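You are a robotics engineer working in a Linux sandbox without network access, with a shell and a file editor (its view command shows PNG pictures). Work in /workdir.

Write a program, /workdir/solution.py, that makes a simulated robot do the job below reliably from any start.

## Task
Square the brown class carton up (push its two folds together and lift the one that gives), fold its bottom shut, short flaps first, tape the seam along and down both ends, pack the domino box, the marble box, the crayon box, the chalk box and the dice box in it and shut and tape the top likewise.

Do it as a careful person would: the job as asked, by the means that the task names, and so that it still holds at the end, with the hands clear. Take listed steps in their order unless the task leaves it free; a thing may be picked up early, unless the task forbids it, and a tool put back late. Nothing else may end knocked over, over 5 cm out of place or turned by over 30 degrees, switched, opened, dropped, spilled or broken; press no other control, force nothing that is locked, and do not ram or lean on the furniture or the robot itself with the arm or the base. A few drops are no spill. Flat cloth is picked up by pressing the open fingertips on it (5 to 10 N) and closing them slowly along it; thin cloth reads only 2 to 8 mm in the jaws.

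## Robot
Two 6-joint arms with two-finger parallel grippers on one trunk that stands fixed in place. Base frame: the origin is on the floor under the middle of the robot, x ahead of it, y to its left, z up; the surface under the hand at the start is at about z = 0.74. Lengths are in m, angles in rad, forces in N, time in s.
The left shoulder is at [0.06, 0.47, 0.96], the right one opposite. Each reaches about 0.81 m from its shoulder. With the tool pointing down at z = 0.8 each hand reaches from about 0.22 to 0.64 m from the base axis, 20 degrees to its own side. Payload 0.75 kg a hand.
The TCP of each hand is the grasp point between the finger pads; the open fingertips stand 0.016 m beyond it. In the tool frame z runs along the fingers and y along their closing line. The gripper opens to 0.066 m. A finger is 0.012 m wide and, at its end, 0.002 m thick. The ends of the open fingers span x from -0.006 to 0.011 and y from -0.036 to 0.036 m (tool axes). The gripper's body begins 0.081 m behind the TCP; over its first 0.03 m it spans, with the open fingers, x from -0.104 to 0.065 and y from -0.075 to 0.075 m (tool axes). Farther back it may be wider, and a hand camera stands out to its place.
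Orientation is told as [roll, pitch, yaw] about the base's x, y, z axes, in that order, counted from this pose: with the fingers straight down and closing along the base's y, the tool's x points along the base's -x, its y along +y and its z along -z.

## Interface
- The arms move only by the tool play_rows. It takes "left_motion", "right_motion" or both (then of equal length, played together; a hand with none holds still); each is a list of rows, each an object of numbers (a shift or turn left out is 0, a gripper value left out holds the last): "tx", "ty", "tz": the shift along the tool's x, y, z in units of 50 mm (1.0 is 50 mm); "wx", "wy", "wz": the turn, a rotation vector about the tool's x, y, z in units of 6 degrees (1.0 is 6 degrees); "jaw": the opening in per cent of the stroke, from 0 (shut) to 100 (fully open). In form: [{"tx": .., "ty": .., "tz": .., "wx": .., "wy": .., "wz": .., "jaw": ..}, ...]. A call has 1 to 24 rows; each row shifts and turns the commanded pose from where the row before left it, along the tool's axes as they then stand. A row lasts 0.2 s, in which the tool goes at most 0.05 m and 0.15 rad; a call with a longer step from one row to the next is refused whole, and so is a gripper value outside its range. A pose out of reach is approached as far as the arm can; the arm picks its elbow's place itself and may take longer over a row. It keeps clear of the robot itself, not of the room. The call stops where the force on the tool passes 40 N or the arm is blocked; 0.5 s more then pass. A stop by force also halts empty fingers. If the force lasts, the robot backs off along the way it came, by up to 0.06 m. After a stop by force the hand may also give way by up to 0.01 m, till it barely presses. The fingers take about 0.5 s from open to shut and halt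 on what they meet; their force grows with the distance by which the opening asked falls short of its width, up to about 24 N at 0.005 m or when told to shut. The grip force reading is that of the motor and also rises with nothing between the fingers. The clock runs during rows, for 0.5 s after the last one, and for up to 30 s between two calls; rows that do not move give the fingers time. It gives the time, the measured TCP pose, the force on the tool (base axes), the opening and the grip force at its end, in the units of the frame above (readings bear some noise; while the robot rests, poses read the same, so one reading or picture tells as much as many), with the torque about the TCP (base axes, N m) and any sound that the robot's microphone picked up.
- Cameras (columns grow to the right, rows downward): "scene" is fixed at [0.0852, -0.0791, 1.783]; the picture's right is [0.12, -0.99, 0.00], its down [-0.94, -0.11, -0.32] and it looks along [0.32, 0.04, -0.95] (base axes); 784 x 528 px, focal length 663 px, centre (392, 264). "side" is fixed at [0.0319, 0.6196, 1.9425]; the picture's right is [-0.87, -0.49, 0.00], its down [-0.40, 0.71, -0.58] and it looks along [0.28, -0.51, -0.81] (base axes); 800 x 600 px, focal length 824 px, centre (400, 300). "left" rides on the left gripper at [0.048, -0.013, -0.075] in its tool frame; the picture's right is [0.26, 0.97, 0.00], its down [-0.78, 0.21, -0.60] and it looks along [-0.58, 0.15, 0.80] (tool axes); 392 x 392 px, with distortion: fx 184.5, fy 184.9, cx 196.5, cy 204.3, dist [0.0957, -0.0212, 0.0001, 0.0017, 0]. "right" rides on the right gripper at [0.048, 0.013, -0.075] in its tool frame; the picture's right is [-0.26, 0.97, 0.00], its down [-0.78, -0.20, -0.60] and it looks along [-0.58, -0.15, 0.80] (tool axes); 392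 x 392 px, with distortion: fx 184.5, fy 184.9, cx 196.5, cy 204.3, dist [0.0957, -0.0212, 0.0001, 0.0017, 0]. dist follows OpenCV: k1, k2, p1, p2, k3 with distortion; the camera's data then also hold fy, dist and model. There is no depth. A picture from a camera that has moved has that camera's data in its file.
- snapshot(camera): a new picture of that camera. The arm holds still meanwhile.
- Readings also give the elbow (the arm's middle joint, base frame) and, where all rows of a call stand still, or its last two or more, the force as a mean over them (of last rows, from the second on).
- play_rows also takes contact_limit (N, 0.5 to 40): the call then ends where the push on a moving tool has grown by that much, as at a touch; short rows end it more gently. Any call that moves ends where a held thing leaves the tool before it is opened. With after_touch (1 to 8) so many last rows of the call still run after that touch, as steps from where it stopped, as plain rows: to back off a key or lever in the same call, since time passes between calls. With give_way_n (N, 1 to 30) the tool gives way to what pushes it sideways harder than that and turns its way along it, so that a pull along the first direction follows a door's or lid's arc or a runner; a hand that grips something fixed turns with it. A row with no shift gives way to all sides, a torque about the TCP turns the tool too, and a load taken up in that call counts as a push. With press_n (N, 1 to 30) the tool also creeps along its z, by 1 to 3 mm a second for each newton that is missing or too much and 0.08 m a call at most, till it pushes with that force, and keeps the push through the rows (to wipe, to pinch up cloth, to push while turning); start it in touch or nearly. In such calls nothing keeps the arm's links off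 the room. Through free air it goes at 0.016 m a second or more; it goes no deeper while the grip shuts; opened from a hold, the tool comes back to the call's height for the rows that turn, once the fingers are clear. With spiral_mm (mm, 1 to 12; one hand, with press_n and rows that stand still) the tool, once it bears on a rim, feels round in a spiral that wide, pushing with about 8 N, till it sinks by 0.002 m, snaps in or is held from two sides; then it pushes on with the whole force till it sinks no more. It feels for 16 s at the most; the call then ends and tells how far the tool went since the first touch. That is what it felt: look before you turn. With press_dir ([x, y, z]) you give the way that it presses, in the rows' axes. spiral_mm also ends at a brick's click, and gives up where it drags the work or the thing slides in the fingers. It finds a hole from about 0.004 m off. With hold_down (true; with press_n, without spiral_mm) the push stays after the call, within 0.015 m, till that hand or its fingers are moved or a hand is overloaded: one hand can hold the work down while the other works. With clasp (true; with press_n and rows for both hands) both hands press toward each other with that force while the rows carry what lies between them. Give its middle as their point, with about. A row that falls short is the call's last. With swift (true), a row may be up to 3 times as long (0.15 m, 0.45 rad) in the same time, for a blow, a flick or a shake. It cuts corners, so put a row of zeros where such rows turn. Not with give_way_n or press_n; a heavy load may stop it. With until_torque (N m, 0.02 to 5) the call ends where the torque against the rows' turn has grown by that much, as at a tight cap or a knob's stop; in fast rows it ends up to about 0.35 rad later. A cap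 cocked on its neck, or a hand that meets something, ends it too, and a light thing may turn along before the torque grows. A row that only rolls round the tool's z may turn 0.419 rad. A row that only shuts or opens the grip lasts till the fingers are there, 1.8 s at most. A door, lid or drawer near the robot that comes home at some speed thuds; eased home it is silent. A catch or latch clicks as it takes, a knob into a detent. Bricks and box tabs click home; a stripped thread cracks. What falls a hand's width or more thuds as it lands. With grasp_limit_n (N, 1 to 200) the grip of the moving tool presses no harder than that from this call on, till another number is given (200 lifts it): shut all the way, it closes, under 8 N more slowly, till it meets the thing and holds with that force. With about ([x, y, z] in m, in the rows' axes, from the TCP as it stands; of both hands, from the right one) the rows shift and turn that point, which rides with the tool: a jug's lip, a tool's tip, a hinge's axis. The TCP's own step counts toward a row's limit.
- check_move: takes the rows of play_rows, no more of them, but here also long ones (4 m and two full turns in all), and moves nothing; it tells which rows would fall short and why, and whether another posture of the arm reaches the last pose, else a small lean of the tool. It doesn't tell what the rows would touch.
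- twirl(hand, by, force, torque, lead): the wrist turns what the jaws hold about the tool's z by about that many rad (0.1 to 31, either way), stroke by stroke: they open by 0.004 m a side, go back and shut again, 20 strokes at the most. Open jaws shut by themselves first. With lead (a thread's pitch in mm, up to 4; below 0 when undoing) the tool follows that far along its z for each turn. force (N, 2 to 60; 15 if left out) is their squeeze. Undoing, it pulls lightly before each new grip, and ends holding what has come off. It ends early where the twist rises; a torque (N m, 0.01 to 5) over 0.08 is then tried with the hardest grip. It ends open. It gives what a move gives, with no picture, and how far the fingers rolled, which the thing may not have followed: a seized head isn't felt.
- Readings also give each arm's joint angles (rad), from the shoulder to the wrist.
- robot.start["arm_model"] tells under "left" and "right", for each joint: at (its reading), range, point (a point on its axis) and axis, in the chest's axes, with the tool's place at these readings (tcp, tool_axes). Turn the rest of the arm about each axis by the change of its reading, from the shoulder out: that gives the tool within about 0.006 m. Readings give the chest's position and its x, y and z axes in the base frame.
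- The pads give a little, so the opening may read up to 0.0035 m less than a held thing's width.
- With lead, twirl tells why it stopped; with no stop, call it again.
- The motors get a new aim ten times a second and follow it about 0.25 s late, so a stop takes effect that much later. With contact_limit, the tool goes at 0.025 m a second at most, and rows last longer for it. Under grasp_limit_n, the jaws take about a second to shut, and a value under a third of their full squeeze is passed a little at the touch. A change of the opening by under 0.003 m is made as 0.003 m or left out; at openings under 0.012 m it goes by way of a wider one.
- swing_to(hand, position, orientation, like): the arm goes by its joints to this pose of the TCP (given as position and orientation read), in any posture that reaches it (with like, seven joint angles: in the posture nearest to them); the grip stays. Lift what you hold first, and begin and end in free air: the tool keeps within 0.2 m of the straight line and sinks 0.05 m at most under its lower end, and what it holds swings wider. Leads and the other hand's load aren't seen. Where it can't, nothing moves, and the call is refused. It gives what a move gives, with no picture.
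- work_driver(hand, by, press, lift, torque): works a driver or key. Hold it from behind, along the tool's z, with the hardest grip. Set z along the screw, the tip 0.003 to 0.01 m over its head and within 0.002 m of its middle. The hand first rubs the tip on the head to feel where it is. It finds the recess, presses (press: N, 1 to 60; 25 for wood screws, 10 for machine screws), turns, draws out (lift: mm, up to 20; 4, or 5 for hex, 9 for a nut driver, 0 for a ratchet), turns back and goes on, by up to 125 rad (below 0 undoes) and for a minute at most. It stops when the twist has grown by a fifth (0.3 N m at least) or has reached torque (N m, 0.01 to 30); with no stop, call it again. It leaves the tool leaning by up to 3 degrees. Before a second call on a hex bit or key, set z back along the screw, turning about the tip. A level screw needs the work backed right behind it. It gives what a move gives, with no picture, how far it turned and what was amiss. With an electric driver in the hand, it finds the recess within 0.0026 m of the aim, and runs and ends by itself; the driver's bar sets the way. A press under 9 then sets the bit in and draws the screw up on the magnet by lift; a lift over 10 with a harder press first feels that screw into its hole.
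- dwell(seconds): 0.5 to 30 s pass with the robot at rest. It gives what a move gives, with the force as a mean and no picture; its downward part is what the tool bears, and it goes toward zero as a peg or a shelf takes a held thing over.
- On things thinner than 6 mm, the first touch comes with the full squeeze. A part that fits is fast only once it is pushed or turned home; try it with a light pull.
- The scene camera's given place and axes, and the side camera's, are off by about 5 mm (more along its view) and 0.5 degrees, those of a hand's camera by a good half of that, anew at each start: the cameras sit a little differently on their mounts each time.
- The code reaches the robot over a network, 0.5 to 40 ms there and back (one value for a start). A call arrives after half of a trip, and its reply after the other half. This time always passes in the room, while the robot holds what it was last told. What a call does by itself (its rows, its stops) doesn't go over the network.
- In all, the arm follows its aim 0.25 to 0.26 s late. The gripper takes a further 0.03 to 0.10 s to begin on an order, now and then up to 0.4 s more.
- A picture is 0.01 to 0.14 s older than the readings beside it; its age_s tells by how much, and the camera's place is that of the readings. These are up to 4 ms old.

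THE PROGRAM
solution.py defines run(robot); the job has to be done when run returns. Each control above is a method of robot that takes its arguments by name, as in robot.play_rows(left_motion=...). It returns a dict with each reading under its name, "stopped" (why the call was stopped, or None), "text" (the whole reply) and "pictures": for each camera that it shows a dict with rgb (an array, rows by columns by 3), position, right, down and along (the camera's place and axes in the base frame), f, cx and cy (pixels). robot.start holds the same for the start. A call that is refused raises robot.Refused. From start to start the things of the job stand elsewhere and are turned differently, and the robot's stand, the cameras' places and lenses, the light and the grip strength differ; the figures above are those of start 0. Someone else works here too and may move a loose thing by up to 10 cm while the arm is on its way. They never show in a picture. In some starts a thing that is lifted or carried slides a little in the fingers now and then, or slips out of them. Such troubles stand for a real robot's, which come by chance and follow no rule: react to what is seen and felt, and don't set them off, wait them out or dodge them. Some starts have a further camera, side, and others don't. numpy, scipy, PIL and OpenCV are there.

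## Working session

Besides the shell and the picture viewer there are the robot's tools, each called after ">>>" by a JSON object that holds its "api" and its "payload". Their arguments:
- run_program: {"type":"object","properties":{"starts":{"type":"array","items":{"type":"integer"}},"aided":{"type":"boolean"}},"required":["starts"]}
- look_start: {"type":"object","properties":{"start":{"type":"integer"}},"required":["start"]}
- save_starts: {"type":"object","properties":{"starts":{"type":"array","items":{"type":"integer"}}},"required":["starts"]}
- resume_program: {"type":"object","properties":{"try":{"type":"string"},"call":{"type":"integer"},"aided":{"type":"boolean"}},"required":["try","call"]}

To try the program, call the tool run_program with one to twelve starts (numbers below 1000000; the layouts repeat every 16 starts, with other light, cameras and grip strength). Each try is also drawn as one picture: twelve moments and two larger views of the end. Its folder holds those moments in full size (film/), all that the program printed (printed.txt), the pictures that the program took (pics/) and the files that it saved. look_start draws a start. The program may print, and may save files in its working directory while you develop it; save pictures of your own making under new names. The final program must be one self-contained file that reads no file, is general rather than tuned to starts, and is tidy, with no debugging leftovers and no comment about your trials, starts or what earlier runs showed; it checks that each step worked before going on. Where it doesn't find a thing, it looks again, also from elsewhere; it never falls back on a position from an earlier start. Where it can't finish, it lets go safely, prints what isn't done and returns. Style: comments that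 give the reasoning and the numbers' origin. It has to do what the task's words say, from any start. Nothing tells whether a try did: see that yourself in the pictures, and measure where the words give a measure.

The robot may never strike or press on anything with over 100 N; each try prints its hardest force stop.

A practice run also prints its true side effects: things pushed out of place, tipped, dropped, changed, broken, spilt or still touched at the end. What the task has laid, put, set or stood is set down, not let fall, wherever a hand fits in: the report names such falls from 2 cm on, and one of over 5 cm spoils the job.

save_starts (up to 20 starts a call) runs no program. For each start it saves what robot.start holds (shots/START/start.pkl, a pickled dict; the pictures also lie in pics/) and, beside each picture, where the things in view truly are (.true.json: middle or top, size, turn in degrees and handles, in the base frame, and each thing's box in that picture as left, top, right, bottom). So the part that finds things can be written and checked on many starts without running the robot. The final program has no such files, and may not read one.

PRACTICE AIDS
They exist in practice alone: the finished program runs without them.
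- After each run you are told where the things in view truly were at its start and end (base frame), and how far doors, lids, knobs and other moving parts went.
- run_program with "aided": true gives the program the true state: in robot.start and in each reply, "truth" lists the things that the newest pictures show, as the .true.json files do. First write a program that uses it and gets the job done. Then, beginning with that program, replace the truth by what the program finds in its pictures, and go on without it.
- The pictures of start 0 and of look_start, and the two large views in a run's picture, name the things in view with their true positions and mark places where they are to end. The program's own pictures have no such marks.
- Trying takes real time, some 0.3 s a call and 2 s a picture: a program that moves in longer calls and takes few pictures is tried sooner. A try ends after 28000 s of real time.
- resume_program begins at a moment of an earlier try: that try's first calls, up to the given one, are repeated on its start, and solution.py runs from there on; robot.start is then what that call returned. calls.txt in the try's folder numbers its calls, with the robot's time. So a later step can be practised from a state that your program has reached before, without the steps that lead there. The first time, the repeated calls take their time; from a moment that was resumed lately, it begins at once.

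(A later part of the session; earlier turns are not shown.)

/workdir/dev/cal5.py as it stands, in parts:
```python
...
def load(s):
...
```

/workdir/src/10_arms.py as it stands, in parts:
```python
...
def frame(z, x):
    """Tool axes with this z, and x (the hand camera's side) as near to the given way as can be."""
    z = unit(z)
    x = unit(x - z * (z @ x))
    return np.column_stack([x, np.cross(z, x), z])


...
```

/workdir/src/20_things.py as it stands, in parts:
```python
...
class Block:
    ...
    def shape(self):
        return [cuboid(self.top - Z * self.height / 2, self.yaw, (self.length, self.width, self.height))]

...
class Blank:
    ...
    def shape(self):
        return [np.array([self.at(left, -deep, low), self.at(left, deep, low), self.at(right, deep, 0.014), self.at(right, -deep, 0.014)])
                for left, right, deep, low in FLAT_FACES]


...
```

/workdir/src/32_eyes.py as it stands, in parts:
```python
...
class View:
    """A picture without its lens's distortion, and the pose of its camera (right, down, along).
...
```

```bash
cd /workdir; for s in 12 1 2; do echo "--- $s"; grep -v -E " push |    ~" runs/094_start$s/log.txt | cut -c1-260 | tail -22; done; grep "    ~" runs/094_start12/log.txt | tail -12 | cut -c1-200
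```

```text
--- 12
0 #### step 0 survey t=0
2 blank [   0.385   -0.166 -101.25 ] 0.960
40 blank [   0.385   -0.166 -101.25 ] 0.960
41 calibrated B(0.399,-0.162 y-100.8 c0) 0.576 [-0.  0. -0. -0.  0. -0.] [ 0.071 -0.906  0.492 -1.208 -1.09   2.544] [ 47.783 -12.251 -75.292] [ 51.069  14.048 -81.534]
42 blank [   0.4     -0.161 -101.   ] 0.994
43 box domino [ 0.522  0.095 15.   ] 0.316
43 box marble [0.395 0.036 9.   ] 0.395
43 box crayon [ 0.36   0.208 12.   ] 0.380
43 box chalk [ 0.5    0.193 18.   ] 0.426
43 box dice [ 0.381  0.122 16.   ] 0.437
43 board [  0.445   0.139 102.375] 0.916
44 gun [  0.408  -0.571 -12.75 ] 0.918
44 #### step 1 make_room t=84
45 blank [   0.4     -0.161 -101.   ] 0.994
45 slide B(0.400,-0.161 y-101.0 c0) B(0.455,-0.150 y-90.0 c0) -0.000 0.018
52   !! stopped in row 3 (right hand): the force on the tool passed its limit at 42 N (the readings are from after the stop); the commanded pose is now the measured one
52 FAILED Snag('stopped in row 3 (right hand): the force on the tool passed its limit at 42 N (the readings are from after the stop); the commanded pose is now the measured one') play:261 < follow:239 < follow:1737 < track:306 < make_room:1271 < run:1852
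53 == failed t=97 B(0.398,-0.159 y-101.3 c2)  r miss [0 0 0] F [1 2 6] w 0.0661
--- 1
0 #### step 0 survey t=0
2 blank [   0.474   -0.174 -106.25 ] 0.988
38 blank [   0.474   -0.174 -106.25 ] 0.988
39 calibrated B(0.468,-0.172 y-105.6 c0) 0.376 [ 0.147 -1.86   2.196 -1.112  0.214  0.921] [-0.405 -1.206  0.629  2.571 -0.466 -1.141] [ 48.866 -15.242 -73.628] [ 45.96   12.318 -72.744]
40 blank [   0.467   -0.171 -105.5  ] 0.993
41 box domino [  0.64    0.074 154.   ] 0.122
41 box marble [  0.509   0.115 140.   ] 0.454
41 box crayon [  0.597   0.265 149.   ] 0.444
41 box chalk [  0.689   0.161 154.   ] 0.219
41 box dice [  0.556   0.188 152.   ] 0.253
41 board [ 0.616  0.158 60.   ] 0.932
42 gun [ 0.474 -0.595 18.375] 0.814
42 #### step 1 make_room t=90
43 blank [   0.467   -0.171 -105.5  ] 0.994
43 slide B(0.467,-0.171 y-105.5 c0) B(0.425,-0.170 y-95.0 c0) -0.025 0.025
54 blank [   0.438   -0.176 -104.625] 0.992
54 #### step 2 square t=109
54 FAILED Snag('the left arm does not reach [ 0.46 -0.04  0.85]') travel:338 < square:1282 < run:1852
58 == failed t=109 B(0.438,-0.182 y-105.0 c0) 
--- 2
38 calibrated B(0.399,-0.168 y-91.8 c0) 0.452 [-0.946 -0.542  0.519  2.464 -0.261 -0.045] [ 1.801 -0.174 -0.191 -5.036  0.205 -5.663] [ 48.024 -11.429 -75.475] [ 51.388  17.19  -81.401]
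39 blank [  0.399  -0.168 -92.   ] 0.992
40 box domino [ 0.425  0.087 91.   ] 0.335
40 box marble [ 0.406  0.225 88.   ] 0.482
40 box crayon [ 0.581  0.215 85.   ] 0.359
40 box chalk [ 0.531  0.084 94.   ] 0.447
40 box dice [ 0.494  0.216 88.   ] 0.364
40 board [ 0.492  0.148 -2.25 ] 0.895
41 gun [  0.411  -0.557 -25.5  ] 0.914
41 #### step 1 make_room t=75
42 blank [  0.399  -0.169 -92.   ] 0.992
42 slide B(0.399,-0.169 y-92.0 c0) B(0.380,-0.140 y-80.0 c0) 0.011 0.021
55 blank [  0.38   -0.134 -80.625] 0.993
55 #### step 2 square t=97
66 down [0.344 0.003 0.757] [-2.6  4.6  6.1] [ 0.43  -0.446  0.76 ] [-0.5  0.5  5.6]
101 == held t=159 B(0.371,-0.108 y-82.0 c109)  l miss [ 0 -1 -4] F [ 1  0 -3] w 0.0000 r miss [ -3  -2 -22] F [ 0 -2  0] w 0.0660
117 eyes tube B(0.370,-0.101 y-82.2 c44)
117 #### step 3 stand_up t=179
117 stand (10 30 C(0.400,-0.220 y-70.0 c54 L0 R0 N0 F0)) 0.027
121   !! right hand out of reach, approached as far as the arm can: row 3 (row 3: the arm would meet the robot's body; short by 0.01 m and 0.0 rad)
121 FAILED Snag('the right arm fell short of its pose') play:261 < follow:239 < follow:1737 < go:264 < stand_up:1374 < run:1852
122 == failed t=187 B(0.370,-0.101 y-82.2 c44)  r miss [0 0 0] F [-1 -1  1] w 0.0660
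30     ~ r t=65.7 at [ 0.296 -0.332  0.967] miss [-1 -1 -2] rot [0 1 0] bias [0 0 0] F [1 0 0] w 0.0661 q [-0.  -0.5  2.7  1.2  0.9  0.7]
32     ~ r t=69.6 at [ 0.368 -0.152  0.972] miss [ 1  0 -2] rot [-1  0  0] bias [0 0 0] F [-2 -2  0] w 0.0661 q [ 0.8  0.2  1.6 -0.1  1.2  2.5]
34     ~ r t=71.9 at [ 0.376 -0.093  0.935] miss [-2  0 -1] rot [0 0 0] bias [0 0 0] F [-3 -4 -1] w 0.0661 q [0.9 0.8 0.8 0.  1.9 1.7]
36     ~ r t=76.1 at [ 0.265 -0.257  0.967] miss [-1 -1  0] rot [0 0 0] bias [0 0 0] F [1 1 1] w 0.0661 q [ 0.9 -0.6  2.6 -0.4  0.3  2.7]
39     ~ r t=83.8 at [ 0.219 -0.621  1.114] miss [1 1 6] rot [-1  0  0] bias [0 0 0] F [-1  1 -2] w 0.0661 q [-0.8 -0.4  1.8  0.   1.8 -0.8]
46     ~ r t=91.3 at [ 0.383 -0.26   0.889] miss [-2  0 -4] rot [ 0  1 -1] bias [0 0 0] F [0 0 1] w 0.0661 q [0.5 0.2 1.9 0.1 1.  0.7]
47     ~ r t=92.4 at [ 0.382 -0.254  0.827] miss [ 0 -2 -2] rot [0 0 0] bias [-2  0 -4] F [0 0 1] w 0.0661 q [0.6 0.3 2.  0.1 0.8 0.7]
48     ~ r t=93.5 at [ 0.386 -0.249  0.778] miss [-3 -2 -3] rot [0 0 0] bias [-2  0 -4] F [0 0 1] w 0.0661 q [0.6 0.5 2.  0.1 0.7 0.7]
49     ~ r t=94.5 at [ 0.385 -0.249  0.776] miss [-3 -2 -1] rot [0 0 0] bias [-4 -2 -6] F [-1  0 14] w 0.0661 q [0.6 0.5 2.  0.1 0.6 0.7]
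50     ~ r t=95.2 at [ 0.385 -0.249  0.777] miss [-2 -2 -2] rot [0 1 0] bias [-6 -3 -7] F [ 3  1 14] w 0.0655 q [0.6 0.4 2.  0.1 0.6 0.7]
51     ~ r t=96.1 at [ 0.385 -0.249  0.776] miss [ -3  -2 -11] rot [-1  1  0] bias [-6 -3 -7] F [-7 -5 34] w 0.0661 q [0.6 0.4 2.  0.1 0.6 0.7]
52     ~ r t=97.2 at [ 0.387 -0.248  0.777] miss [ 20   0 -12] rot [0 0 4] bias [0 0 0] F [1 2 6] w 0.0661 q [0.6 0.5 2.  0.1 0.6 0.7]
```

```bash
cd /workdir; grep -n "" runs/094_start12/log.txt | head -30 | cut -c1-170; ls runs/094_start12/pics | grep png | tr '\n' ' '; cat dev/cal5.py
```

```text
1:0 #### step 0 survey t=0
2:1     ~ l t=3.6 at [0.221 0.552 1.12 ] miss [-1 -2  0] rot [-1  0  0] bias [0 0 0] F [1 0 1] w 0.0661 q [-0.5 -0.6  1.9 -0.   1.8 -0.5]
3:1     ~ r t=3.6 at [ 0.222 -0.622  1.116] miss [-2  2  4] rot [-1  0  0] bias [0 0 0] F [ 0 -2  2] w 0.0661 q [-0.8 -0.4  1.8  0.   1.8 -0.8]
4:2 blank [   0.385   -0.166 -101.25 ] 0.960
5:4     ~ l t=11.3 at [ 0.359 -0.086  0.916] miss [ 2 -4 15] rot [-2  0  0] bias [0 0 0] F [-2  3  0] w 0.0661 q [ 1.2  0.7  1.2 -0.4  0.7 -1.5]
6:6     ~ l t=14.3 at [ 0.289 -0.17   0.948] miss [ 1 -2 15] rot [-2  0  0] bias [0 0 0] F [0 4 0] w 0.0661 q [ 1.4  0.9  0.8 -0.9  0.9 -2.1]
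7:8     ~ l t=16.2 at [ 0.364 -0.139  0.931] miss [-1 -2 33] rot [-3  0  0] bias [0 0 0] F [ 2 -7  0] w 0.0661 q [ 1.2  0.8  0.9 -0.4  0.8 -2.4]
8:11     ~ l t=23.6 at [ 0.26  -0.134  0.904] miss [ 1 -3 31] rot [-3  0  0] bias [0 0 0] F [ 2 -5  0] w 0.0661 q [1.2 0.7 1.2 0.4 0.7 0.9]
9:13     ~ l t=25.9 at [ 0.297 -0.169  0.953] miss [ 2 -3 15] rot [-2  0  0] bias [0 0 0] F [-2  4 -2] w 0.0661 q [1.2 0.8 0.9 0.3 0.8 1.7]
10:15     ~ l t=27.9 at [ 0.368 -0.138  0.931] miss [ 1 -2 32] rot [-3  0  1] bias [0 0 0] F [ 2 -4 -1] w 0.0661 q [1.  0.7 1.1 0.5 0.5 2.3]
11:18     ~ l t=34.3 at [0.222 0.55  1.122] miss [-2  0 -2] rot [0 1 0] bias [0 0 0] F [2 0 1] w 0.0661 q [-0.5 -0.6  1.9 -0.   1.8 -0.5]
12:19     ~ r t=37.1 at [ 0.372 -0.408  0.935] miss [ 1 -1  0] rot [0 0 0] bias [0 0 0] F [-2  0  0] w 0.0661 q [-0.1  0.3  1.8  0.4  1.7 -1. ]
13:22     ~ r t=44.0 at [ 0.434 -0.178  0.97 ] miss [ 2  1 -1] rot [0 0 0] bias [0 0 0] F [-2 -4 -1] w 0.0661 q [ 0.8  0.6  1.1 -0.5  1.7 -2.3]
14:24     ~ r t=47.7 at [ 0.255 -0.143  0.932] miss [-2  0  3] rot [0 0 1] bias [0 0 0] F [1 3 0] w 0.0661 q [ 1.4  0.1  2.1 -0.9  1.  -2.8]
15:26     ~ r t=52.7 at [ 0.363 -0.357  0.965] miss [-2 -1  1] rot [0 0 0] bias [0 0 0] F [2 1 1] w 0.0661 q [ 0.3 -0.4  2.4  0.1  0.6 -2.7]
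16:30     ~ r t=65.7 at [ 0.296 -0.332  0.967] miss [-1 -1 -2] rot [0 1 0] bias [0 0 0] F [1 0 0] w 0.0661 q [-0.  -0.5  2.7  1.2  0.9  0.7]
17:32     ~ r t=69.6 at [ 0.368 -0.152  0.972] miss [ 1  0 -2] rot [-1  0  0] bias [0 0 0] F [-2 -2  0] w 0.0661 q [ 0.8  0.2  1.6 -0.1  1.2  2.5]
18:34     ~ r t=71.9 at [ 0.376 -0.093  0.935] miss [-2  0 -1] rot [0 0 0] bias [0 0 0] F [-3 -4 -1] w 0.0661 q [0.9 0.8 0.8 0.  1.9 1.7]
19:36     ~ r t=76.1 at [ 0.265 -0.257  0.967] miss [-1 -1  0] rot [0 0 0] bias [0 0 0] F [1 1 1] w 0.0661 q [ 0.9 -0.6  2.6 -0.4  0.3  2.7]
20:39     ~ r t=83.8 at [ 0.219 -0.621  1.114] miss [1 1 6] rot [-1  0  0] bias [0 0 0] F [-1  1 -2] w 0.0661 q [-0.8 -0.4  1.8  0.   1.8 -0.8]
21:40 blank [   0.385   -0.166 -101.25 ] 0.960
22:41 calibrated B(0.399,-0.162 y-100.8 c0) 0.576 [-0.  0. -0. -0.  0. -0.] [ 0.071 -0.906  0.492 -1.208 -1.09   2.544] [ 47.783 -12.251 -75.292] [ 51.069  14.048 -81.534
23:42 blank [   0.4     -0.161 -101.   ] 0.994
24:43 box domino [ 0.522  0.095 15.   ] 0.316
25:43 box marble [0.395 0.036 9.   ] 0.395
26:43 box crayon [ 0.36   0.208 12.   ] 0.380
27:43 box chalk [ 0.5    0.193 18.   ] 0.426
28:43 box dice [ 0.381  0.122 16.   ] 0.437
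29:43 board [  0.445   0.139 102.375] 0.916
30:44 gun [  0.408  -0.571 -12.75 ] 0.918
000_left.png 000_right.png 000_scene.png 000_side.png 002_scene.png 006_left.png 009_left.png 011_left.png 015_left.png 017_left.png 020_left.png 025_right.png 029_right.png 032_right.png 034_right.png 040_right.png 043_right.png 045_right.png 048_right.png 052_scene.png 053_scene.png 054_scene.png 055_scene.png 056_scene.png 057_scene.png 067_scene.png from vis0 import *
import time, cal3
def pic(p): return dict(p,rgb=cv2.imread(p['file'])[...,::-1].copy())
def given(p):
    C=Cam(p); return C.p,C.R
def load(s):
    L=run_looks(f'/workdir/runs/093_start{s}'); T={}
    for d in L: T.update(d['truth'])
    c=T['brown class carton']; b=Blank(level(c['centre']),c['yaw']); sc=[d['pictures']['scene'] for d in L if d['tag']=='blank'][0]
    shots={h:[] for h in HANDS}; mounts={}
    for d in L:
        if d['tag']=='cal':
            (h,p),=d['pictures'].items(); tcp,ax=d['poses'][h]; P,R=given(p); mounts[h]=((P-tcp)@ax,ax.T@R); shots[h].append((pic(p),inverse(h,(tcp,ax))))
    return b,pic(sc),shots,mounts,T
W={'left':[haul_poses(Carton(np.array([.375,-.165,0]),-42,RIM_ON_FLAPS))['left'],straddle_pose(Carton(np.array([.375,-.165,0]),-42,RIM_ON_FLAPS)),box_grip(Block(np.array([.5,.2,.78]),170,.1,.05),1,15,-1)],
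   'right':[haul_poses(Carton(np.array([.375,-.165,0]),-42,RIM_ON_FLAPS))['right'],holding(gun_pose(Carton(np.array([.375,-.165,0]),-42,RIM_ON_FLAPS),(0.05,0,.013),66)),holding(Gun(np.array([.43,-.52,.769]),-3).pose())]}
if __name__=='__main__':
  for s in (8,14,5):
    b,sc,shots,mounts,T=load(s); ref=None
    for use in (range(16),range(0,16,2),range(1,16,2),range(0,16,3),range(1,16,3)):
        scene=View(sc,given(sc)); t0=time.time()
        ev=scene.colour('card')-scene.colour('table')
        v,share=match([(scene,ev)],lambda v:Blank(level(v),v[2]).shape(),itertools.product(np.arange(.3,.56,.05),np.arange(-.35,0,.05),range(-120,-59,15)),(.02,.02,6)); seen=Blank(level(v),v[2])
        sh={h:[(View(shots[h][i][0],given(shots[h][i][0])),shots[h][i][1]) for i in use] for h in HANDS}
        flat,fixed,off,rid,err=calibrate(seen,scene,sh,mounts)
        P=np.array([forward(h,inverse(h,w)+off[h])[0]+(forward(h,inverse(h,w)+off[h])[1]@(0.145,0,0.135) if (h,i)==('right',1) else 0)-w[0]-(w[1]@(0.145,0,0.135) if (h,i)==('right',1) else 0) for h in HANDS for i,w in enumerate(W[h])])*1000
        if ref is None: ref=P; print(s,'seen',((seen.middle-b.middle)*1000).round(1),round(seen.yaw-b.yaw,1),'share %.2f'%share,); print('  corr',P.round().tolist())
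        print('  n',len(use),'flat',((flat.middle-b.middle)*1000).round(1)[:2],round(flat.yaw-b.yaw,1),'err %.2f'%err,'dev',np.linalg.norm(P-ref,axis=1).round(1),*[np.degrees(off[h]).round(1) for h in HANDS],*[((rid[h][0]-mounts[h][0])*1000).round(1) for h in HANDS],'%.1fs'%(time.time()-t0))
```

```bash
cd /workdir; cat > dev/mont.py <<'EOF'
import sys,cv2,numpy as np
def mont(ims,cols,out,w=None):
    ims=[cv2.imread(i) if isinstance(i,str) else i for i in ims]; h0,w0=ims[0].shape[:2]; w=w or w0; h=int(h0*w/w0)
    ims=[cv2.resize(i,(w,h),interpolation=cv2.INTER_AREA) for i in ims]
    while len(ims)%cols: ims.append(np.zeros_like(ims[0]))
    cv2.imwrite(out,np.vstack([np.hstack(ims[i:i+cols]) for i in range(0,len(ims),cols)]))
if __name__=='__main__': mont(sys.argv[3:],int(sys.argv[1]),'/workdir/v/m.png',int(sys.argv[2]))
EOF
python3 dev/mont.py 5 260 runs/094_start12/pics/0{06,09,11,15,17,20}_left.png runs/094_start12/pics/0{25,29,32,34,40,43,45,48}_right.png
```

```text
(no output)
```

View /workdir/v/m.png

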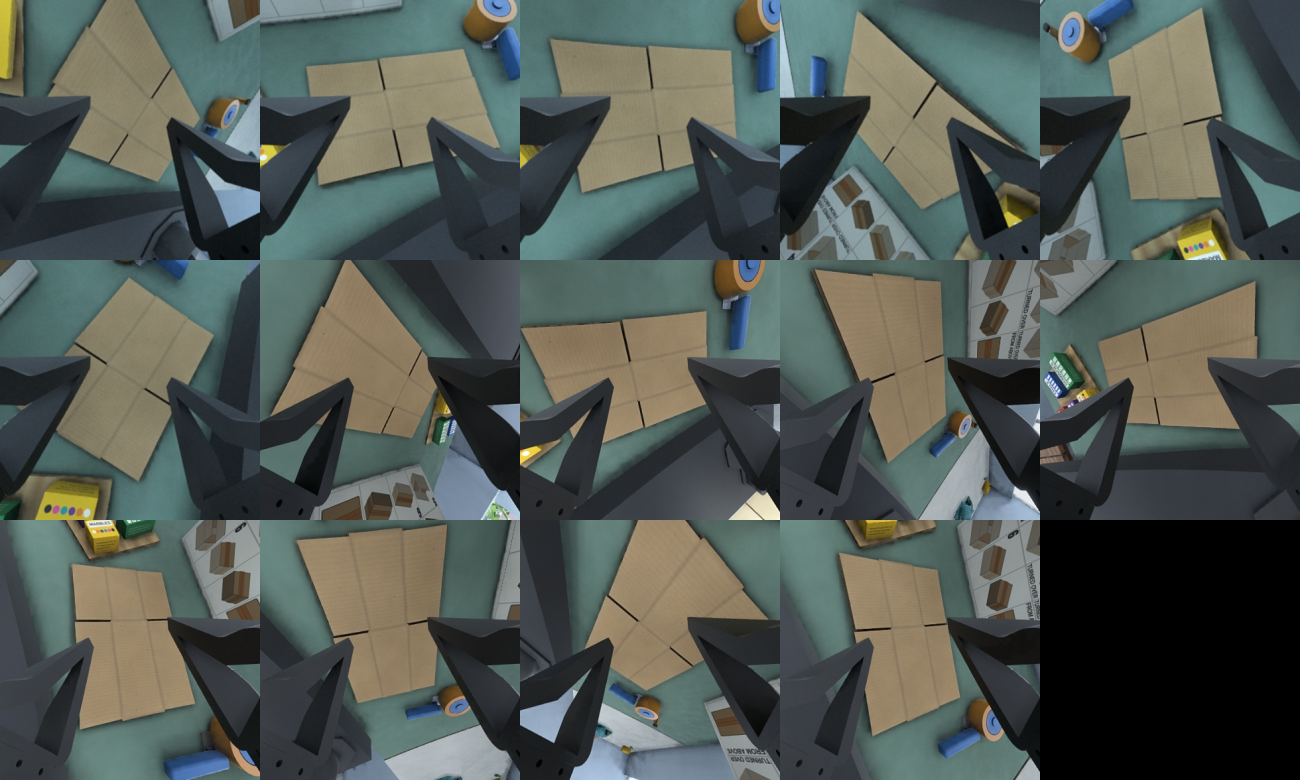

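```bash
cd /workdir; grep -v -E " push |    ~" runs/094_start3/log.txt | cut -c1-240 | tail -42; grep -E "^11[7-9]|^12[0-2]" runs/094_start2/log.txt | cut -c1-200
```

```text
47 board [ 0.574  0.262 68.25 ] 0.940
48 gun [ 0.394 -0.487 18.375] 0.857
48 #### step 1 make_room t=98
49 blank [   0.434   -0.06  -119.125] 0.992
49 slide B(0.434,-0.060 y-119.1 c0) B(0.440,-0.030 y-105.0 c0) -0.016 0.025
62 blank [   0.438   -0.026 -102.875] 0.995
62 #### step 2 square t=120
72 down [0.469 0.11  0.76 ] [-1.6  2.4  5.2] [ 0.367 -0.336  0.761] [-0.6 -1.   7.4]
105 == held t=179 B(0.438,0.004 y-102.7 c110)  l miss [ 1 -1 -3] F [ 1  0 -2] w 0.0000 r miss [ -2  -2 -14] F [-1 -1 -1] w 0.0661
121 eyes tube B(0.440,0.012 y-102.7 c45)
121 #### step 3 stand_up t=200
121 stand (20 30 C(0.410,-0.180 y-60.0 c55 L0 R0 N0 F0)) 0.023
131 == pinched t=215 B(0.442,0.032 y-104.8 c33)  r miss [-3  0 -2] F [ 0  2 -1] w 0.0035
135 == hanging t=221 C(0.406,-0.180 y-61.0 c57 L0 R0 N-0 F-2) rim 0.931 r miss [-1  0 -2] F [1 0 2] w 0.0026
149 eyes carton C(0.406,-0.182 y-60.7 c57 L0 R0 N-0 F0)
149 #### step 4 true_up t=239
149 fetch C(0.390,-0.160 y-50.0 c57 L0 R0 N-0 F0) 0.031
168 eyes carton C(0.393,-0.165 y-51.7 c56 L0 R0 N0 F0)
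168 shear 0.033 C(0.393,-0.165 y-51.7 c137 L0 R0 N0 F0) 0.039
178 == sheared t=281 C(0.395,-0.167 y-46.7 c122 L-25 R-5 N3 F-0) rim 0.930 l miss [-5 -3  4] F [2 1 0] w 0.0029 r miss [-2  4  0] F [-4 -4 -2] w 0.0032
181 bench C(0.375,-0.165 y-42.0 c90 L0 R0 N0 F0) 0.034
186 == spread t=322 C(0.373,-0.160 y-45.7 c79 L-12 R-2 N-29 F-30) rim 0.928 l miss [-2  1  5] F [ 3 -5 15] w 0.0029 r miss [  8 -14   1] F [5 0 8] w 0.0026
200 eyes carton C(0.377,-0.163 y-28.7 c76 L-8 R-1 N-11 F-13)
200 #### step 5 fold_short_flaps t=340
200 bench C(0.375,-0.165 y-42.0 c90 L0 R0 N0 F0) 0.034
200 room 0.018
216 == short in t=361 C(0.336,-0.170 y30.9 c18 L-8 R-2 N-38 F-12) rim 0.927 l miss [13  6  2] F [-1 -1 -1] w 0.0328 r miss [-1 -5 -5] F [-2 -3 36] w 0.0310
217   !! stopped (right hand): the force on the tool passed its limit at 40 N (the readings are from after the stop); the commanded pose is now the measured one
225 eyes carton C(0.310,-0.186 y-133.8 c40 Lnan R-8 Nnan F-20)
225 #### step 6 fold_far_flap t=396
225 bench C(0.375,-0.165 y-42.0 c90 L0 R0 N0 F0) 0.034
225 room -0.272
225 fetch C(0.400,-0.150 y-45.0 c40 L-8 R68 N-20 F-13) 0.032
248 eyes carton C(0.391,-0.114 y-43.7 c60 L-8 R1 N-19 F-12)
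269 eyes carton C(0.330,-0.170 y-59.6 c55 L-12 R1 N-19 F-9)
269 bench C(0.375,-0.165 y-42.0 c90 L0 R0 N0 F0) 0.034
269 room -0.036
269 fetch C(0.390,-0.160 y-50.0 c55 L-12 R1 N-19 F-9) 0.030
293 eyes carton C(0.393,-0.144 y-48.0 c54 L-12 R1 N-19 F-9)
313 eyes carton C(0.348,-0.163 y-42.7 c57 L-12 R1 N-20 F-9)
330 FAILED Snag('the left hand has no flap in its fingers') pinch:1228 < fold_far_flap:1507 < run:1852
331 == failed t=543 C(0.364,-0.209 y-48.2 c49 L-8 Rnan N-20 F-9) rim 0.927 l miss [ 0  2 -1] F [0 2 1] w 0.0000 r miss [1 1 4] F [0 1 0] w 0.0661
117     ~ r t=179.0 at [ 0.218 -0.618  1.117] miss [ 2 -2  3] rot [-1  0  0] bias [0 0 0] F [ 0  0 -2] w 0.0660 q [-0.8 -0.4  1.8  0.   1.8 -0.8]
117 eyes tube B(0.370,-0.101 y-82.2 c44)
117 #### step 3 stand_up t=179
117 stand (10 30 C(0.400,-0.220 y-70.0 c54 L0 R0 N0 F0)) 0.027
118     ~ r t=184.1 at [ 0.219 -0.192  0.988] miss [ 0 -3 -5] rot [0 1 1] bias [0 0 0] F [-1  1  2] w 0.0660 q [ 1.6 -0.3  2.5 -1.3  1.1  0.6]
119     ~ r t=185.2 at [ 0.221 -0.191  0.898] miss [-1 -4 -5] rot [-1  1  0] bias [0 0 0] F [0 1 1] w 0.0660 q [ 1.6  0.1  2.6 -1.6  1.   1.1]
120     ~ r t=186.1 at [ 0.22  -0.193  0.894] miss [-1 -2 -1] rot [0 0 0] bias [-1 -3 -4] F [0 0 1] w 0.0660 q [ 1.6  0.1  2.6 -1.6  1.   1.1]
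121   !! right hand out of reach, approached as far as the arm can: row 3 (row 3: the arm would meet the robot's body; short by 0.01 m and 0.0 rad)
121     ~ r t=187.2 at [ 0.26  -0.184  0.867] miss [ 9  6 -4] rot [1 0 0] bias [0 0 0] F [-1 -1  1] w 0.0660 q [ 1.4  0.2  2.5 -1.8  0.9  1.2]
121 FAILED Snag('the right arm fell short of its pose') play:261 < follow:239 < follow:1737 < go:264 < stand_up:1374 < run:1852
122 == failed t=187 B(0.370,-0.101 y-82.2 c44)  r miss [0 0 0] F [-1 -1  1] w 0.0660
```

View /workdir/runs/094_start3/film.png

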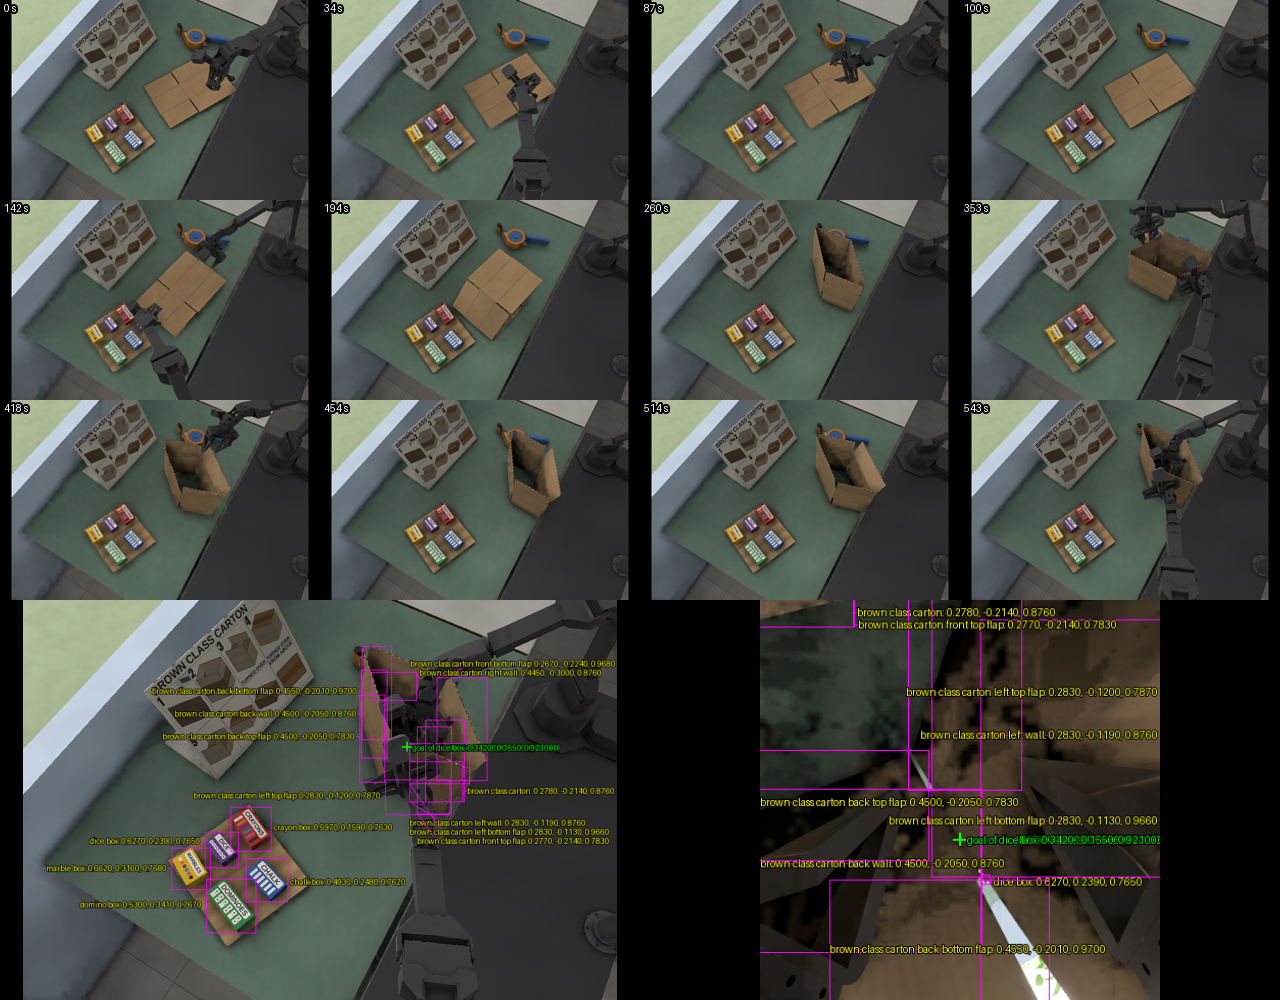

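>>> {"api": "save_starts", "payload": {"starts": [1000,1001,1002,1003,1004,1005,1006,1007,1008,1009,1010,1011,1012,1013,1014,1015,1016,1017,1018,1019]}}

```text
shots/1000: start.pkl, pics/000_scene.true.json, pics/000_right.true.json, pics/000_left.true.json, pics/000_side.true.json
shots/1001: start.pkl, pics/000_scene.true.json, pics/000_right.true.json, pics/000_left.true.json, pics/000_side.true.json
shots/1002: start.pkl, pics/000_scene.true.json, pics/000_right.true.json, pics/000_left.true.json, pics/000_side.true.json
shots/1003: start.pkl, pics/000_scene.true.json, pics/000_right.true.json, pics/000_left.true.json, pics/000_side.true.json
shots/1004: start.pkl, pics/000_scene.true.json, pics/000_right.true.json, pics/000_left.true.json, pics/000_side.true.json
shots/1005: start.pkl, pics/000_scene.true.json, pics/000_right.true.json, pics/000_left.true.json, pics/000_side.true.json
shots/1006: start.pkl, pics/000_scene.true.json, pics/000_right.true.json, pics/000_left.true.json, pics/000_side.true.json
shots/1007: start.pkl, pics/000_scene.true.json, pics/000_right.true.json, pics/000_left.true.json, pics/000_side.true.json
shots/1008: start.pkl, pics/000_scene.true.json, pics/000_right.true.json, pics/000_left.true.json, pics/000_side.true.json
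shots/1009: start.pkl, pics/000_scene.true.json, pics/000_right.true.json, pics/000_left.true.json, pics/000_side.true.json
shots/1010: start.pkl, pics/000_scene.true.json, pics/000_right.true.json, pics/000_left.true.json, pics/000_side.true.json
shots/1011: start.pkl, pics/000_scene.true.json, pics/000_right.true.json, pics/000_left.true.json, pics/000_side.true.json
shots/1012: start.pkl, pics/000_scene.true.json, pics/000_right.true.json, pics/000_left.true.json, pics/000_side.true.json
shots/1013: start.pkl, pics/000_scene.true.json, pics/000_right.true.json, pics/000_left.true.json, pics/000_side.true.json
shots/1014: start.pkl, pics/000_scene.true.json, pics/000_right.true.json, pics/000_left.true.json, pics/000_side.true.json
shots/1015: start.pkl, pics/000_scene.true.json, pics/000_right.true.json, pics/000_left.true.json, pics/000_side.true.json
shots/1016: start.pkl, pics/000_scene.true.json, pics/000_right.true.json, pics/000_left.true.json, pics/000_side.true.json
shots/1017: start.pkl, pics/000_scene.true.json, pics/000_right.true.json, pics/000_left.true.json, pics/000_side.true.json
shots/1018: start.pkl, pics/000_scene.true.json, pics/000_right.true.json, pics/000_left.true.json, pics/000_side.true.json
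shots/1019: start.pkl, pics/000_scene.true.json, pics/000_right.true.json, pics/000_left.true.json, pics/000_side.true.json
```

```bash
cd /workdir; for s in 12 1 2 3; do stat -c '%y %n' runs/094_start$s/state/0.pkl runs/094_start$s/log.txt runs/094_start$s/film.png| cut -c12-19,36-; done; grep -E "^(16[89]|17[0-9]|18[0-9]|19[0-9]|200) " runs/094_start3/log.txt | cut -c1-190
```

```text
21:42:53 runs/094_start12/state/0.pkl
21:43:56 runs/094_start12/log.txt
00:00:00 runs/094_start12/film.png
21:42:53 runs/094_start1/state/0.pkl
21:43:59 runs/094_start1/log.txt
00:00:00 runs/094_start1/film.png
21:42:53 runs/094_start2/state/0.pkl
21:44:55 runs/094_start2/log.txt
00:00:00 runs/094_start2/film.png
21:42:53 runs/094_start3/state/0.pkl
21:48:42 runs/094_start3/log.txt
00:00:00 runs/094_start3/film.png
168     ~ r t=266.1 at [ 0.219 -0.62   1.113] miss [1 0 7] rot [-1  0  0] bias [0 0 0] F [ 0  1 -1] w 0.0661 q [-0.8 -0.4  1.8  0.   1.8 -0.8]
168 eyes carton C(0.393,-0.165 y-51.7 c56 L0 R0 N0 F0)
168 shear 0.033 C(0.393,-0.165 y-51.7 c137 L0 R0 N0 F0) 0.039
169     ~ l t=271.1 at [ 0.378 -0.031  1.057] miss [ 1 -2 18] rot [-2  0  0] bias [0 0 0] F [-1  2  0] w 0.0658 q [ 1.   0.4  1.2 -0.1  0.9  0.2]
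169     ~ r t=271.1 at [ 0.362 -0.249  1.1  ] miss [3 3 0] rot [0 0 0] bias [0 0 0] F [-2 -1 -1] w 0.0661 q [0.6 0.1 1.4 0.1 1.7 1.5]
170     ~ l t=272.3 at [ 0.404 -0.062  1.023] miss [-1 -1  5] rot [-1  0  0] bias [ 0 -2 14] F [-2  3 -1] w 0.0658 q [ 1.   0.5  1.  -0.1  0.9  0.2]
170     ~ r t=272.3 at [ 0.363 -0.24   1.045] miss [-2 -1 -5] rot [-1  0  0] bias [2 3 0] F [0 0 0] w 0.0661 q [0.6 0.1 1.5 0.1 1.5 1.5]
171     ~ l t=273.0 at [ 0.405 -0.064  1.025] miss [-3  0  4] rot [0 0 0] bias [ 0 -3 18] F [-1  3 -1] w 0.0658 q [ 1.   0.6  1.  -0.1  0.9  0.2]
171     ~ r t=273.0 at [ 0.362 -0.241  1.04 ] miss [-1  0 -1] rot [0 0 0] bias [ 1  2 -4] F [0 0 1] w 0.0661 q [0.6 0.1 1.6 0.1 1.5 1.5]
172     ~ l t=274.1 at [ 0.423 -0.089  0.988] miss [0 0 2] rot [0 0 0] bias [ 0 -3 18] F [-2  4 -1] w 0.0658 q [ 1.   0.7  0.9 -0.1  0.9  0.2]
172     ~ r t=274.1 at [ 0.36  -0.237  0.991] miss [-2 -1 -1] rot [0 0 0] bias [ 1  2 -4] F [0 0 2] w 0.0661 q [0.6 0.1 1.7 0.1 1.4 1.5]
173     ~ l t=275.2 at [ 0.426 -0.089  0.99 ] miss [-3  0  0] rot [ 1 -1 -1] bias [ 0 -3 18] F [-2  1  0] w 0.0052 q [ 1.   0.7  0.9 -0.1  0.9  0.2]
173     ~ r t=275.2 at [ 0.358 -0.234  0.989] miss [ 0 -4  1] rot [0 0 1] bias [ 1  2 -4] F [-1  4 -1] w 0.0029 q [0.6 0.1 1.7 0.1 1.4 1.5]
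174     ~ l t=276.9 at [ 0.411 -0.049  0.982] miss [-3  3  8] rot [ 0 -1 -1] bias [ 0 -3 18] F [ 3 -5  2] w 0.0032 q [ 1.   0.5  1.2 -0.1  0.7  0.2]
174     ~ r t=276.9 at [ 0.371 -0.268  0.987] miss [  2 -13   3] rot [-1  0 -1] bias [ 1  2 -4] F [0 5 5] w 0.0026 q [0.5 0.1 1.7 0.1 1.4 1.4]
175     ~ l t=278.9 at [ 0.378 -0.013  0.984] miss [-5 -3  6] rot [-1  0  0] bias [-3 -1 24] F [ 4 -4 -1] w 0.0026 q [ 1.   0.4  1.5 -0.2  0.6  0.2]
175     ~ r t=278.9 at [ 0.406 -0.312  0.988] miss [3 1 2] rot [ 0  0 -1] bias [ 2 -9 -2] F [-4  0  0] w 0.0026 q [0.4 0.1 1.7 0.1 1.4 1.3]
176     ~ l t=280.2 at [ 0.351 -0.003  0.987] miss [-8 -5  3] rot [ 0  0 -1] bias [-6 -2 24] F [ 4 -2 -1] w 0.0029 q [ 1.1  0.3  1.6 -0.2  0.6  0.3]
176     ~ r t=280.2 at [ 0.439 -0.324  0.988] miss [-1  5  2] rot [ 0  0 -1] bias [ 5 -8 -1] F [-4 -2  0] w 0.0029 q [0.3 0.2 1.6 0.1 1.4 1.2]
177     ~ l t=280.9 at [ 0.348 -0.005  0.986] miss [-5 -3  4] rot [ 0  0 -1] bias [-13  -7  20] F [2 1 0] w 0.0029 q [ 1.1  0.3  1.6 -0.2  0.6  0.3]
177     ~ r t=280.9 at [ 0.44  -0.323  0.99 ] miss [-2  4  0] rot [1 0 0] bias [4 0 2] F [-4 -4 -2] w 0.0032 q [0.3 0.2 1.5 0.1 1.4 1.2]
178 == sheared t=281 C(0.395,-0.167 y-46.7 c122 L-25 R-5 N3 F-0) rim 0.930 l miss [-5 -3  4] F [2 1 0] w 0.0029 r miss [-2  4  0] F [-4 -4 -2] w 0.0032
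180     ~ l t=312.8 at [ 0.37  -0.019  0.997] miss [ 8  1 -7] rot [2 1 0] bias [-13  -7  20] F [-2  6  3] w 0.0032 q [ 1.   0.3  1.5 -0.1  0.6  0.2]
180     ~ r t=312.8 at [ 0.417 -0.323  0.991] miss [-13  15  -1] rot [1 0 2] bias [4 0 2] F [ 5 -6  4] w 0.0035 q [0.4 0.1 1.6 0.1 1.4 1.3]
181     ~ l t=314.5 at [ 0.389 -0.054  1.007] miss [ 16  13 -17] rot [ 3 -1  0] bias [-7 -6 14] F [-5  7 11] w 0.0052 q [ 1.   0.5  1.3 -0.1  0.7  0.2]
181     ~ r t=314.5 at [ 0.387 -0.298  0.992] miss [-10  13  -2] rot [1 1 1] bias [-7 12  1] F [ 8 -9  4] w 0.0043 q [0.4 0.1 1.7 0.1 1.4 1.4]
181 bench C(0.375,-0.165 y-42.0 c90 L0 R0 N0 F0) 0.034
182     ~ l t=316.0 at [ 0.377 -0.052  1.016] miss [  8  12 -14] rot [2 1 2] bias [6 4 0] F [-3  3 15] w 0.0052 q [ 1.1  0.4  1.3 -0.2  0.7  0.3]
182     ~ r t=316.0 at [ 0.379 -0.29   0.996] miss [0 4 6] rot [1 0 1] bias [-14  21   0] F [ 7 -9 -5] w 0.0038 q [0.5 0.1 1.7 0.1 1.4 1.3]
183     ~ l t=317.8 at [ 0.366 -0.046  1.015] miss [  0   6 -25] rot [3 1 0] bias [ 12  13 -11] F [-3  3 32] w 0.0058 q [ 1.1  0.4  1.3 -0.4  0.7  0.6]
183     ~ r t=317.8 at [ 0.381 -0.282  1.   ] miss [ -1  -4 -10] rot [-1  1  0] bias [-12  21   4] F [ 8 -6  6] w 0.0032 q [0.5 0.1 1.7 0.1 1.4 1.2]
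184     ~ l t=319.9 at [ 0.39  -0.023  0.992] miss [-12  -4  -4] rot [-3  2  0] bias [  8  12 -20] F [ 0  2 23] w 0.0038 q [1.  0.4 1.4 0.  0.6 0.3]
184     ~ r t=319.9 at [ 0.372 -0.297  0.992] miss [-4 -2 -4] rot [0 0 2] bias [-13  18  -4] F [12 -6  8] w 0.0026 q [ 0.4 -0.1  2.   0.2  1.1  1.1]
185     ~ l t=322.2 at [ 0.39  -0.017  0.976] miss [-2  1  5] rot [-2  2  2] bias [ -1   8 -24] F [ 3 -5 15] w 0.0029 q [ 0.9  0.4  1.5  0.7  0.5 -0.2]
185     ~ r t=322.2 at [ 0.349 -0.298  0.98 ] miss [  8 -14   1] rot [-1 -2  0] bias [-16  16  -7] F [5 0 8] w 0.0026 q [ 0.3 -0.3  2.3  0.5  0.8  0.7]
186 == spread t=322 C(0.373,-0.160 y-45.7 c79 L-12 R-2 N-29 F-30) rim 0.928 l miss [-2  1  5] F [ 3 -5 15] w 0.0029 r miss [  8 -14   1] F [5 0 8] w 0.0026
187     ~ l t=324.6 at [ 0.38  -0.022  0.979] miss [-4 -8  9] rot [ 0 -1 -1] bias [ -3   9 -20] F [ 1  0 12] w 0.0035 q [1.  0.4 1.5 0.  0.6 0.4]
187     ~ r t=324.6 at [ 0.361 -0.292  0.983] miss [10 -5  6] rot [ 0 -1  0] bias [-9  5 -6] F [ 1  1 -1] w 0.0029 q [ 0.4 -0.1  2.   0.2  1.1  1.1]
188     ~ l t=325.8 at [ 0.372 -0.029  0.98 ] miss [3 0 8] rot [-1 -1  0] bias [-10  -3  -5] F [-1  2  6] w 0.0029 q [ 1.   0.4  1.4 -0.   0.6  0.4]
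188     ~ r t=325.8 at [ 0.373 -0.3    0.988] miss [-2  3  0] rot [ 1  0 -1] bias [ 6 -3  2] F [-2  1 -5] w 0.0026 q [ 0.4 -0.1  1.9  0.2  1.1  1. ]
189     ~ l t=326.5 at [ 0.371 -0.031  0.981] miss [4 1 8] rot [-1 -1  0] bias [-7 -3  2] F [0 2 2] w 0.0029 q [ 1.   0.4  1.4 -0.   0.6  0.4]
189     ~ r t=326.5 at [ 0.374 -0.299  0.988] miss [-3  2  0] rot [ 1  0 -1] bias [ 5 -1  3] F [ 1  0 -1] w 0.0026 q [ 0.4 -0.1  1.9  0.2  1.1  1. ]
190     ~ l t=327.2 at [ 0.372 -0.031  0.98 ] miss [-1  0  1] rot [ 0  0 -1] bias [0 0 0] F [-2  3  9] w 0.0029 q [ 1.   0.4  1.4 -0.   0.6  0.4]
190     ~ r t=327.2 at [ 0.374 -0.299  0.988] miss [0 0 0] rot [0 0 0] bias [0 0 0] F [ 0  2 -3] w 0.0026 q [ 0.4 -0.1  1.9  0.2  1.1  1. ]
191     ~ l t=328.3 at [ 0.373 -0.03   0.972] miss [-2 -1  9] rot [-1  0  0] bias [0 0 0] F [ 0 -1  2] w 0.0658 q [ 1.   0.4  1.4 -0.1  0.6  0.4]
191     ~ r t=328.3 at [ 0.374 -0.299  0.988] miss [0 0 0] rot [-1  0  0] bias [0 0 0] F [2 1 1] w 0.0661 q [ 0.4 -0.1  1.9  0.2  1.1  1. ]
192     ~ l t=330.1 at [0.339 0.027 1.037] miss [-5  2 20] rot [-2  0  0] bias [0 0 0] F [ 1 -4  1] w 0.0658 q [ 1.   0.2  1.6 -0.1  0.7  0.4]
192     ~ r t=330.1 at [ 0.365 -0.325  1.087] miss [0 1 9] rot [ 0 -1  0] bias [0 0 0] F [1 1 0] w 0.0661 q [ 0.3 -0.2  1.7  0.2  1.5  1. ]
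193     ~ l t=334.4 at [0.223 0.549 1.122] miss [-3  1 -2] rot [-1  1  0] bias [0 0 0] F [1 0 2] w 0.0658 q [-0.4 -0.6  1.9 -0.   1.8 -0.4]
193     ~ r t=334.4 at [ 0.222 -0.623  1.115] miss [-2  3  5] rot [-1  0  0] bias [0 0 0] F [ 2 -1  0] w 0.0661 q [-0.8 -0.4  1.8  0.   1.8 -0.8]
198     ~ r t=337.4 at [ 0.301 -0.325  1.119] miss [-1  5  1] rot [0 0 0] bias [0 0 0] F [2 1 1] w 0.0661 q [ 0.3 -0.5  1.9  0.3  1.4 -0.7]
200     ~ r t=340.3 at [ 0.219 -0.62   1.112] miss [1 0 8] rot [-2  0  0] bias [0 0 0] F [-1  1 -2] w 0.0661 q [-0.8 -0.4  1.8  0.   1.8 -0.8]
200 eyes carton C(0.377,-0.163 y-28.7 c76 L-8 R-1 N-11 F-13)
200 #### step 5 fold_short_flaps t=340
200 bench C(0.375,-0.165 y-42.0 c90 L0 R0 N0 F0) 0.034
200 room 0.018
```

```bash
cd /workdir; cat > dev/col1.py <<'EOF'
from vis0 import *
rows=[]
for d in sorted(glob.glob('/workdir/shots/*'),key=lambda d:int(d.split('/')[-1])):
    st=pickle.load(open(d+'/start.pkl','rb')); line=d.split('/')[-1].rjust(5)
    for c in ('scene','left','right'):
        p=st['pictures'][c]; v=View(p,(np.array(p['position']),frame(np.array(p['along']),np.array(p['right']))))
        r,g,b=cv2.split(v.rgb); m=(g>1.12*r)&(g>0.25)&(g>0.85*b)&(g<1.9*r)
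        t=np.median(v.rgb[m],0); h=cv2.cvtColor(np.float32(t)[None,None],cv2.COLOR_RGB2HSV)[0,0]
        line+=' | %.2f r/g %.2f b/g %.2f g %.2f h%3d s%.2f'%(m.mean(),t[0]/t[1],t[2]/t[1],t[1],h[0],h[1])
    print(line)
EOF
cd dev; python3 col1.py | cut -c1-170 | awk 'NR%2==0'
```

```text
    1 | 0.24 r/g 0.85 b/g 0.85 g 0.40 h120 s0.15 | 0.01 r/g 0.82 b/g 0.89 g 0.44 h142 s0.18 | 0.33 r/g 0.79 b/g 0.89 g 0.44 h147 s0.21
    3 | 0.29 r/g 0.82 b/g 0.88 g 0.39 h140 s0.18 | 0.02 r/g 0.82 b/g 0.89 g 0.50 h143 s0.18 | 0.24 r/g 0.86 b/g 0.89 g 0.45 h131 s0.14
    5 | 0.25 r/g 0.86 b/g 0.84 g 0.37 h112 s0.16 | 0.22 r/g 0.88 b/g 1.07 g 0.52 h203 s0.18 | 0.21 r/g 0.80 b/g 0.89 g 0.38 h145 s0.20
    7 | 0.33 r/g 0.81 b/g 0.88 g 0.36 h143 s0.19 | 0.32 r/g 0.80 b/g 0.91 g 0.46 h151 s0.20 | 0.24 r/g 0.79 b/g 0.92 g 0.43 h157 s0.21
    9 | 0.30 r/g 0.81 b/g 0.94 g 0.42 h160 s0.19 | 0.24 r/g 0.81 b/g 0.87 g 0.47 h138 s0.19 | 0.30 r/g 0.81 b/g 0.91 g 0.46 h151 s0.19
   11 | 0.34 r/g 0.82 b/g 0.89 g 0.35 h145 s0.18 | 0.34 r/g 0.80 b/g 0.96 g 0.51 h169 s0.20 | 0.23 r/g 0.81 b/g 0.91 g 0.42 h150 s0.19
   13 | 0.24 r/g 0.86 b/g 0.85 g 0.37 h114 s0.15 | 0.18 r/g 0.85 b/g 0.87 g 0.35 h127 s0.15 | 0.20 r/g 0.88 b/g 0.84 g 0.40 h104 s0.16
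   15 | 0.32 r/g 0.81 b/g 0.90 g 0.33 h149 s0.19 | 0.32 r/g 0.84 b/g 0.89 g 0.43 h141 s0.16 | 0.26 r/g 0.83 b/g 0.88 g 0.40 h139 s0.17
 1001 | 0.36 r/g 0.80 b/g 0.95 g 0.42 h163 s0.20 | 0.35 r/g 0.76 b/g 0.95 g 0.45 h168 s0.24 | 0.29 r/g 0.80 b/g 0.92 g 0.42 h156 s0.20
 1003 | 0.32 r/g 0.80 b/g 0.92 g 0.36 h155 s0.20 | 0.33 r/g 0.80 b/g 0.91 g 0.42 h152 s0.20 | 0.15 r/g 0.84 b/g 0.87 g 0.36 h131 s0.16
 1005 | 0.19 r/g 0.86 b/g 0.87 g 0.33 h123 s0.14 | 0.14 r/g 0.87 b/g 0.87 g 0.34 h119 s0.13 | 0.24 r/g 0.84 b/g 0.90 g 0.44 h142 s0.16
 1007 | 0.35 r/g 0.79 b/g 1.00 g 0.39 h179 s0.21 | 0.32 r/g 0.76 b/g 1.00 g 0.39 h179 s0.24 | 0.08 r/g 0.86 b/g 0.89 g 0.35 h133 s0.14
 1009 | 0.26 r/g 0.85 b/g 0.90 g 0.35 h141 s0.15 | 0.00 r/g 0.89 b/g 1.06 g 0.29 h202 s0.16 | 0.37 r/g 0.79 b/g 0.93 g 0.43 h160 s0.21
 1011 | 0.30 r/g 0.86 b/g 0.83 g 0.44 h111 s0.17 | 0.26 r/g 0.83 b/g 0.85 g 0.46 h124 s0.17 | 0.25 r/g 0.86 b/g 0.84 g 0.49 h115 s0.16
 1013 | 0.32 r/g 0.77 b/g 0.99 g 0.38 h176 s0.23 | 0.29 r/g 0.76 b/g 0.99 g 0.41 h176 s0.24 | 0.22 r/g 0.79 b/g 0.98 g 0.40 h174 s0.21
 1015 | 0.39 r/g 0.77 b/g 0.96 g 0.45 h169 s0.23 | 0.41 r/g 0.78 b/g 0.96 g 0.50 h168 s0.22 | 0.24 r/g 0.77 b/g 0.93 g 0.41 h161 s0.23
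 1017 | 0.37 r/g 0.82 b/g 0.94 g 0.51 h158 s0.18 | 0.35 r/g 0.79 b/g 0.94 g 0.48 h163 s0.21 | 0.30 r/g 0.82 b/g 0.92 g 0.53 h154 s0.18
 1019 | 0.35 r/g 0.82 b/g 0.88 g 0.30 h137 s0.18 | 0.40 r/g 0.77 b/g 0.93 g 0.45 h162 s0.23 | 0.16 r/g 0.78 b/g 0.91 g 0.35 h155 s0.22
```

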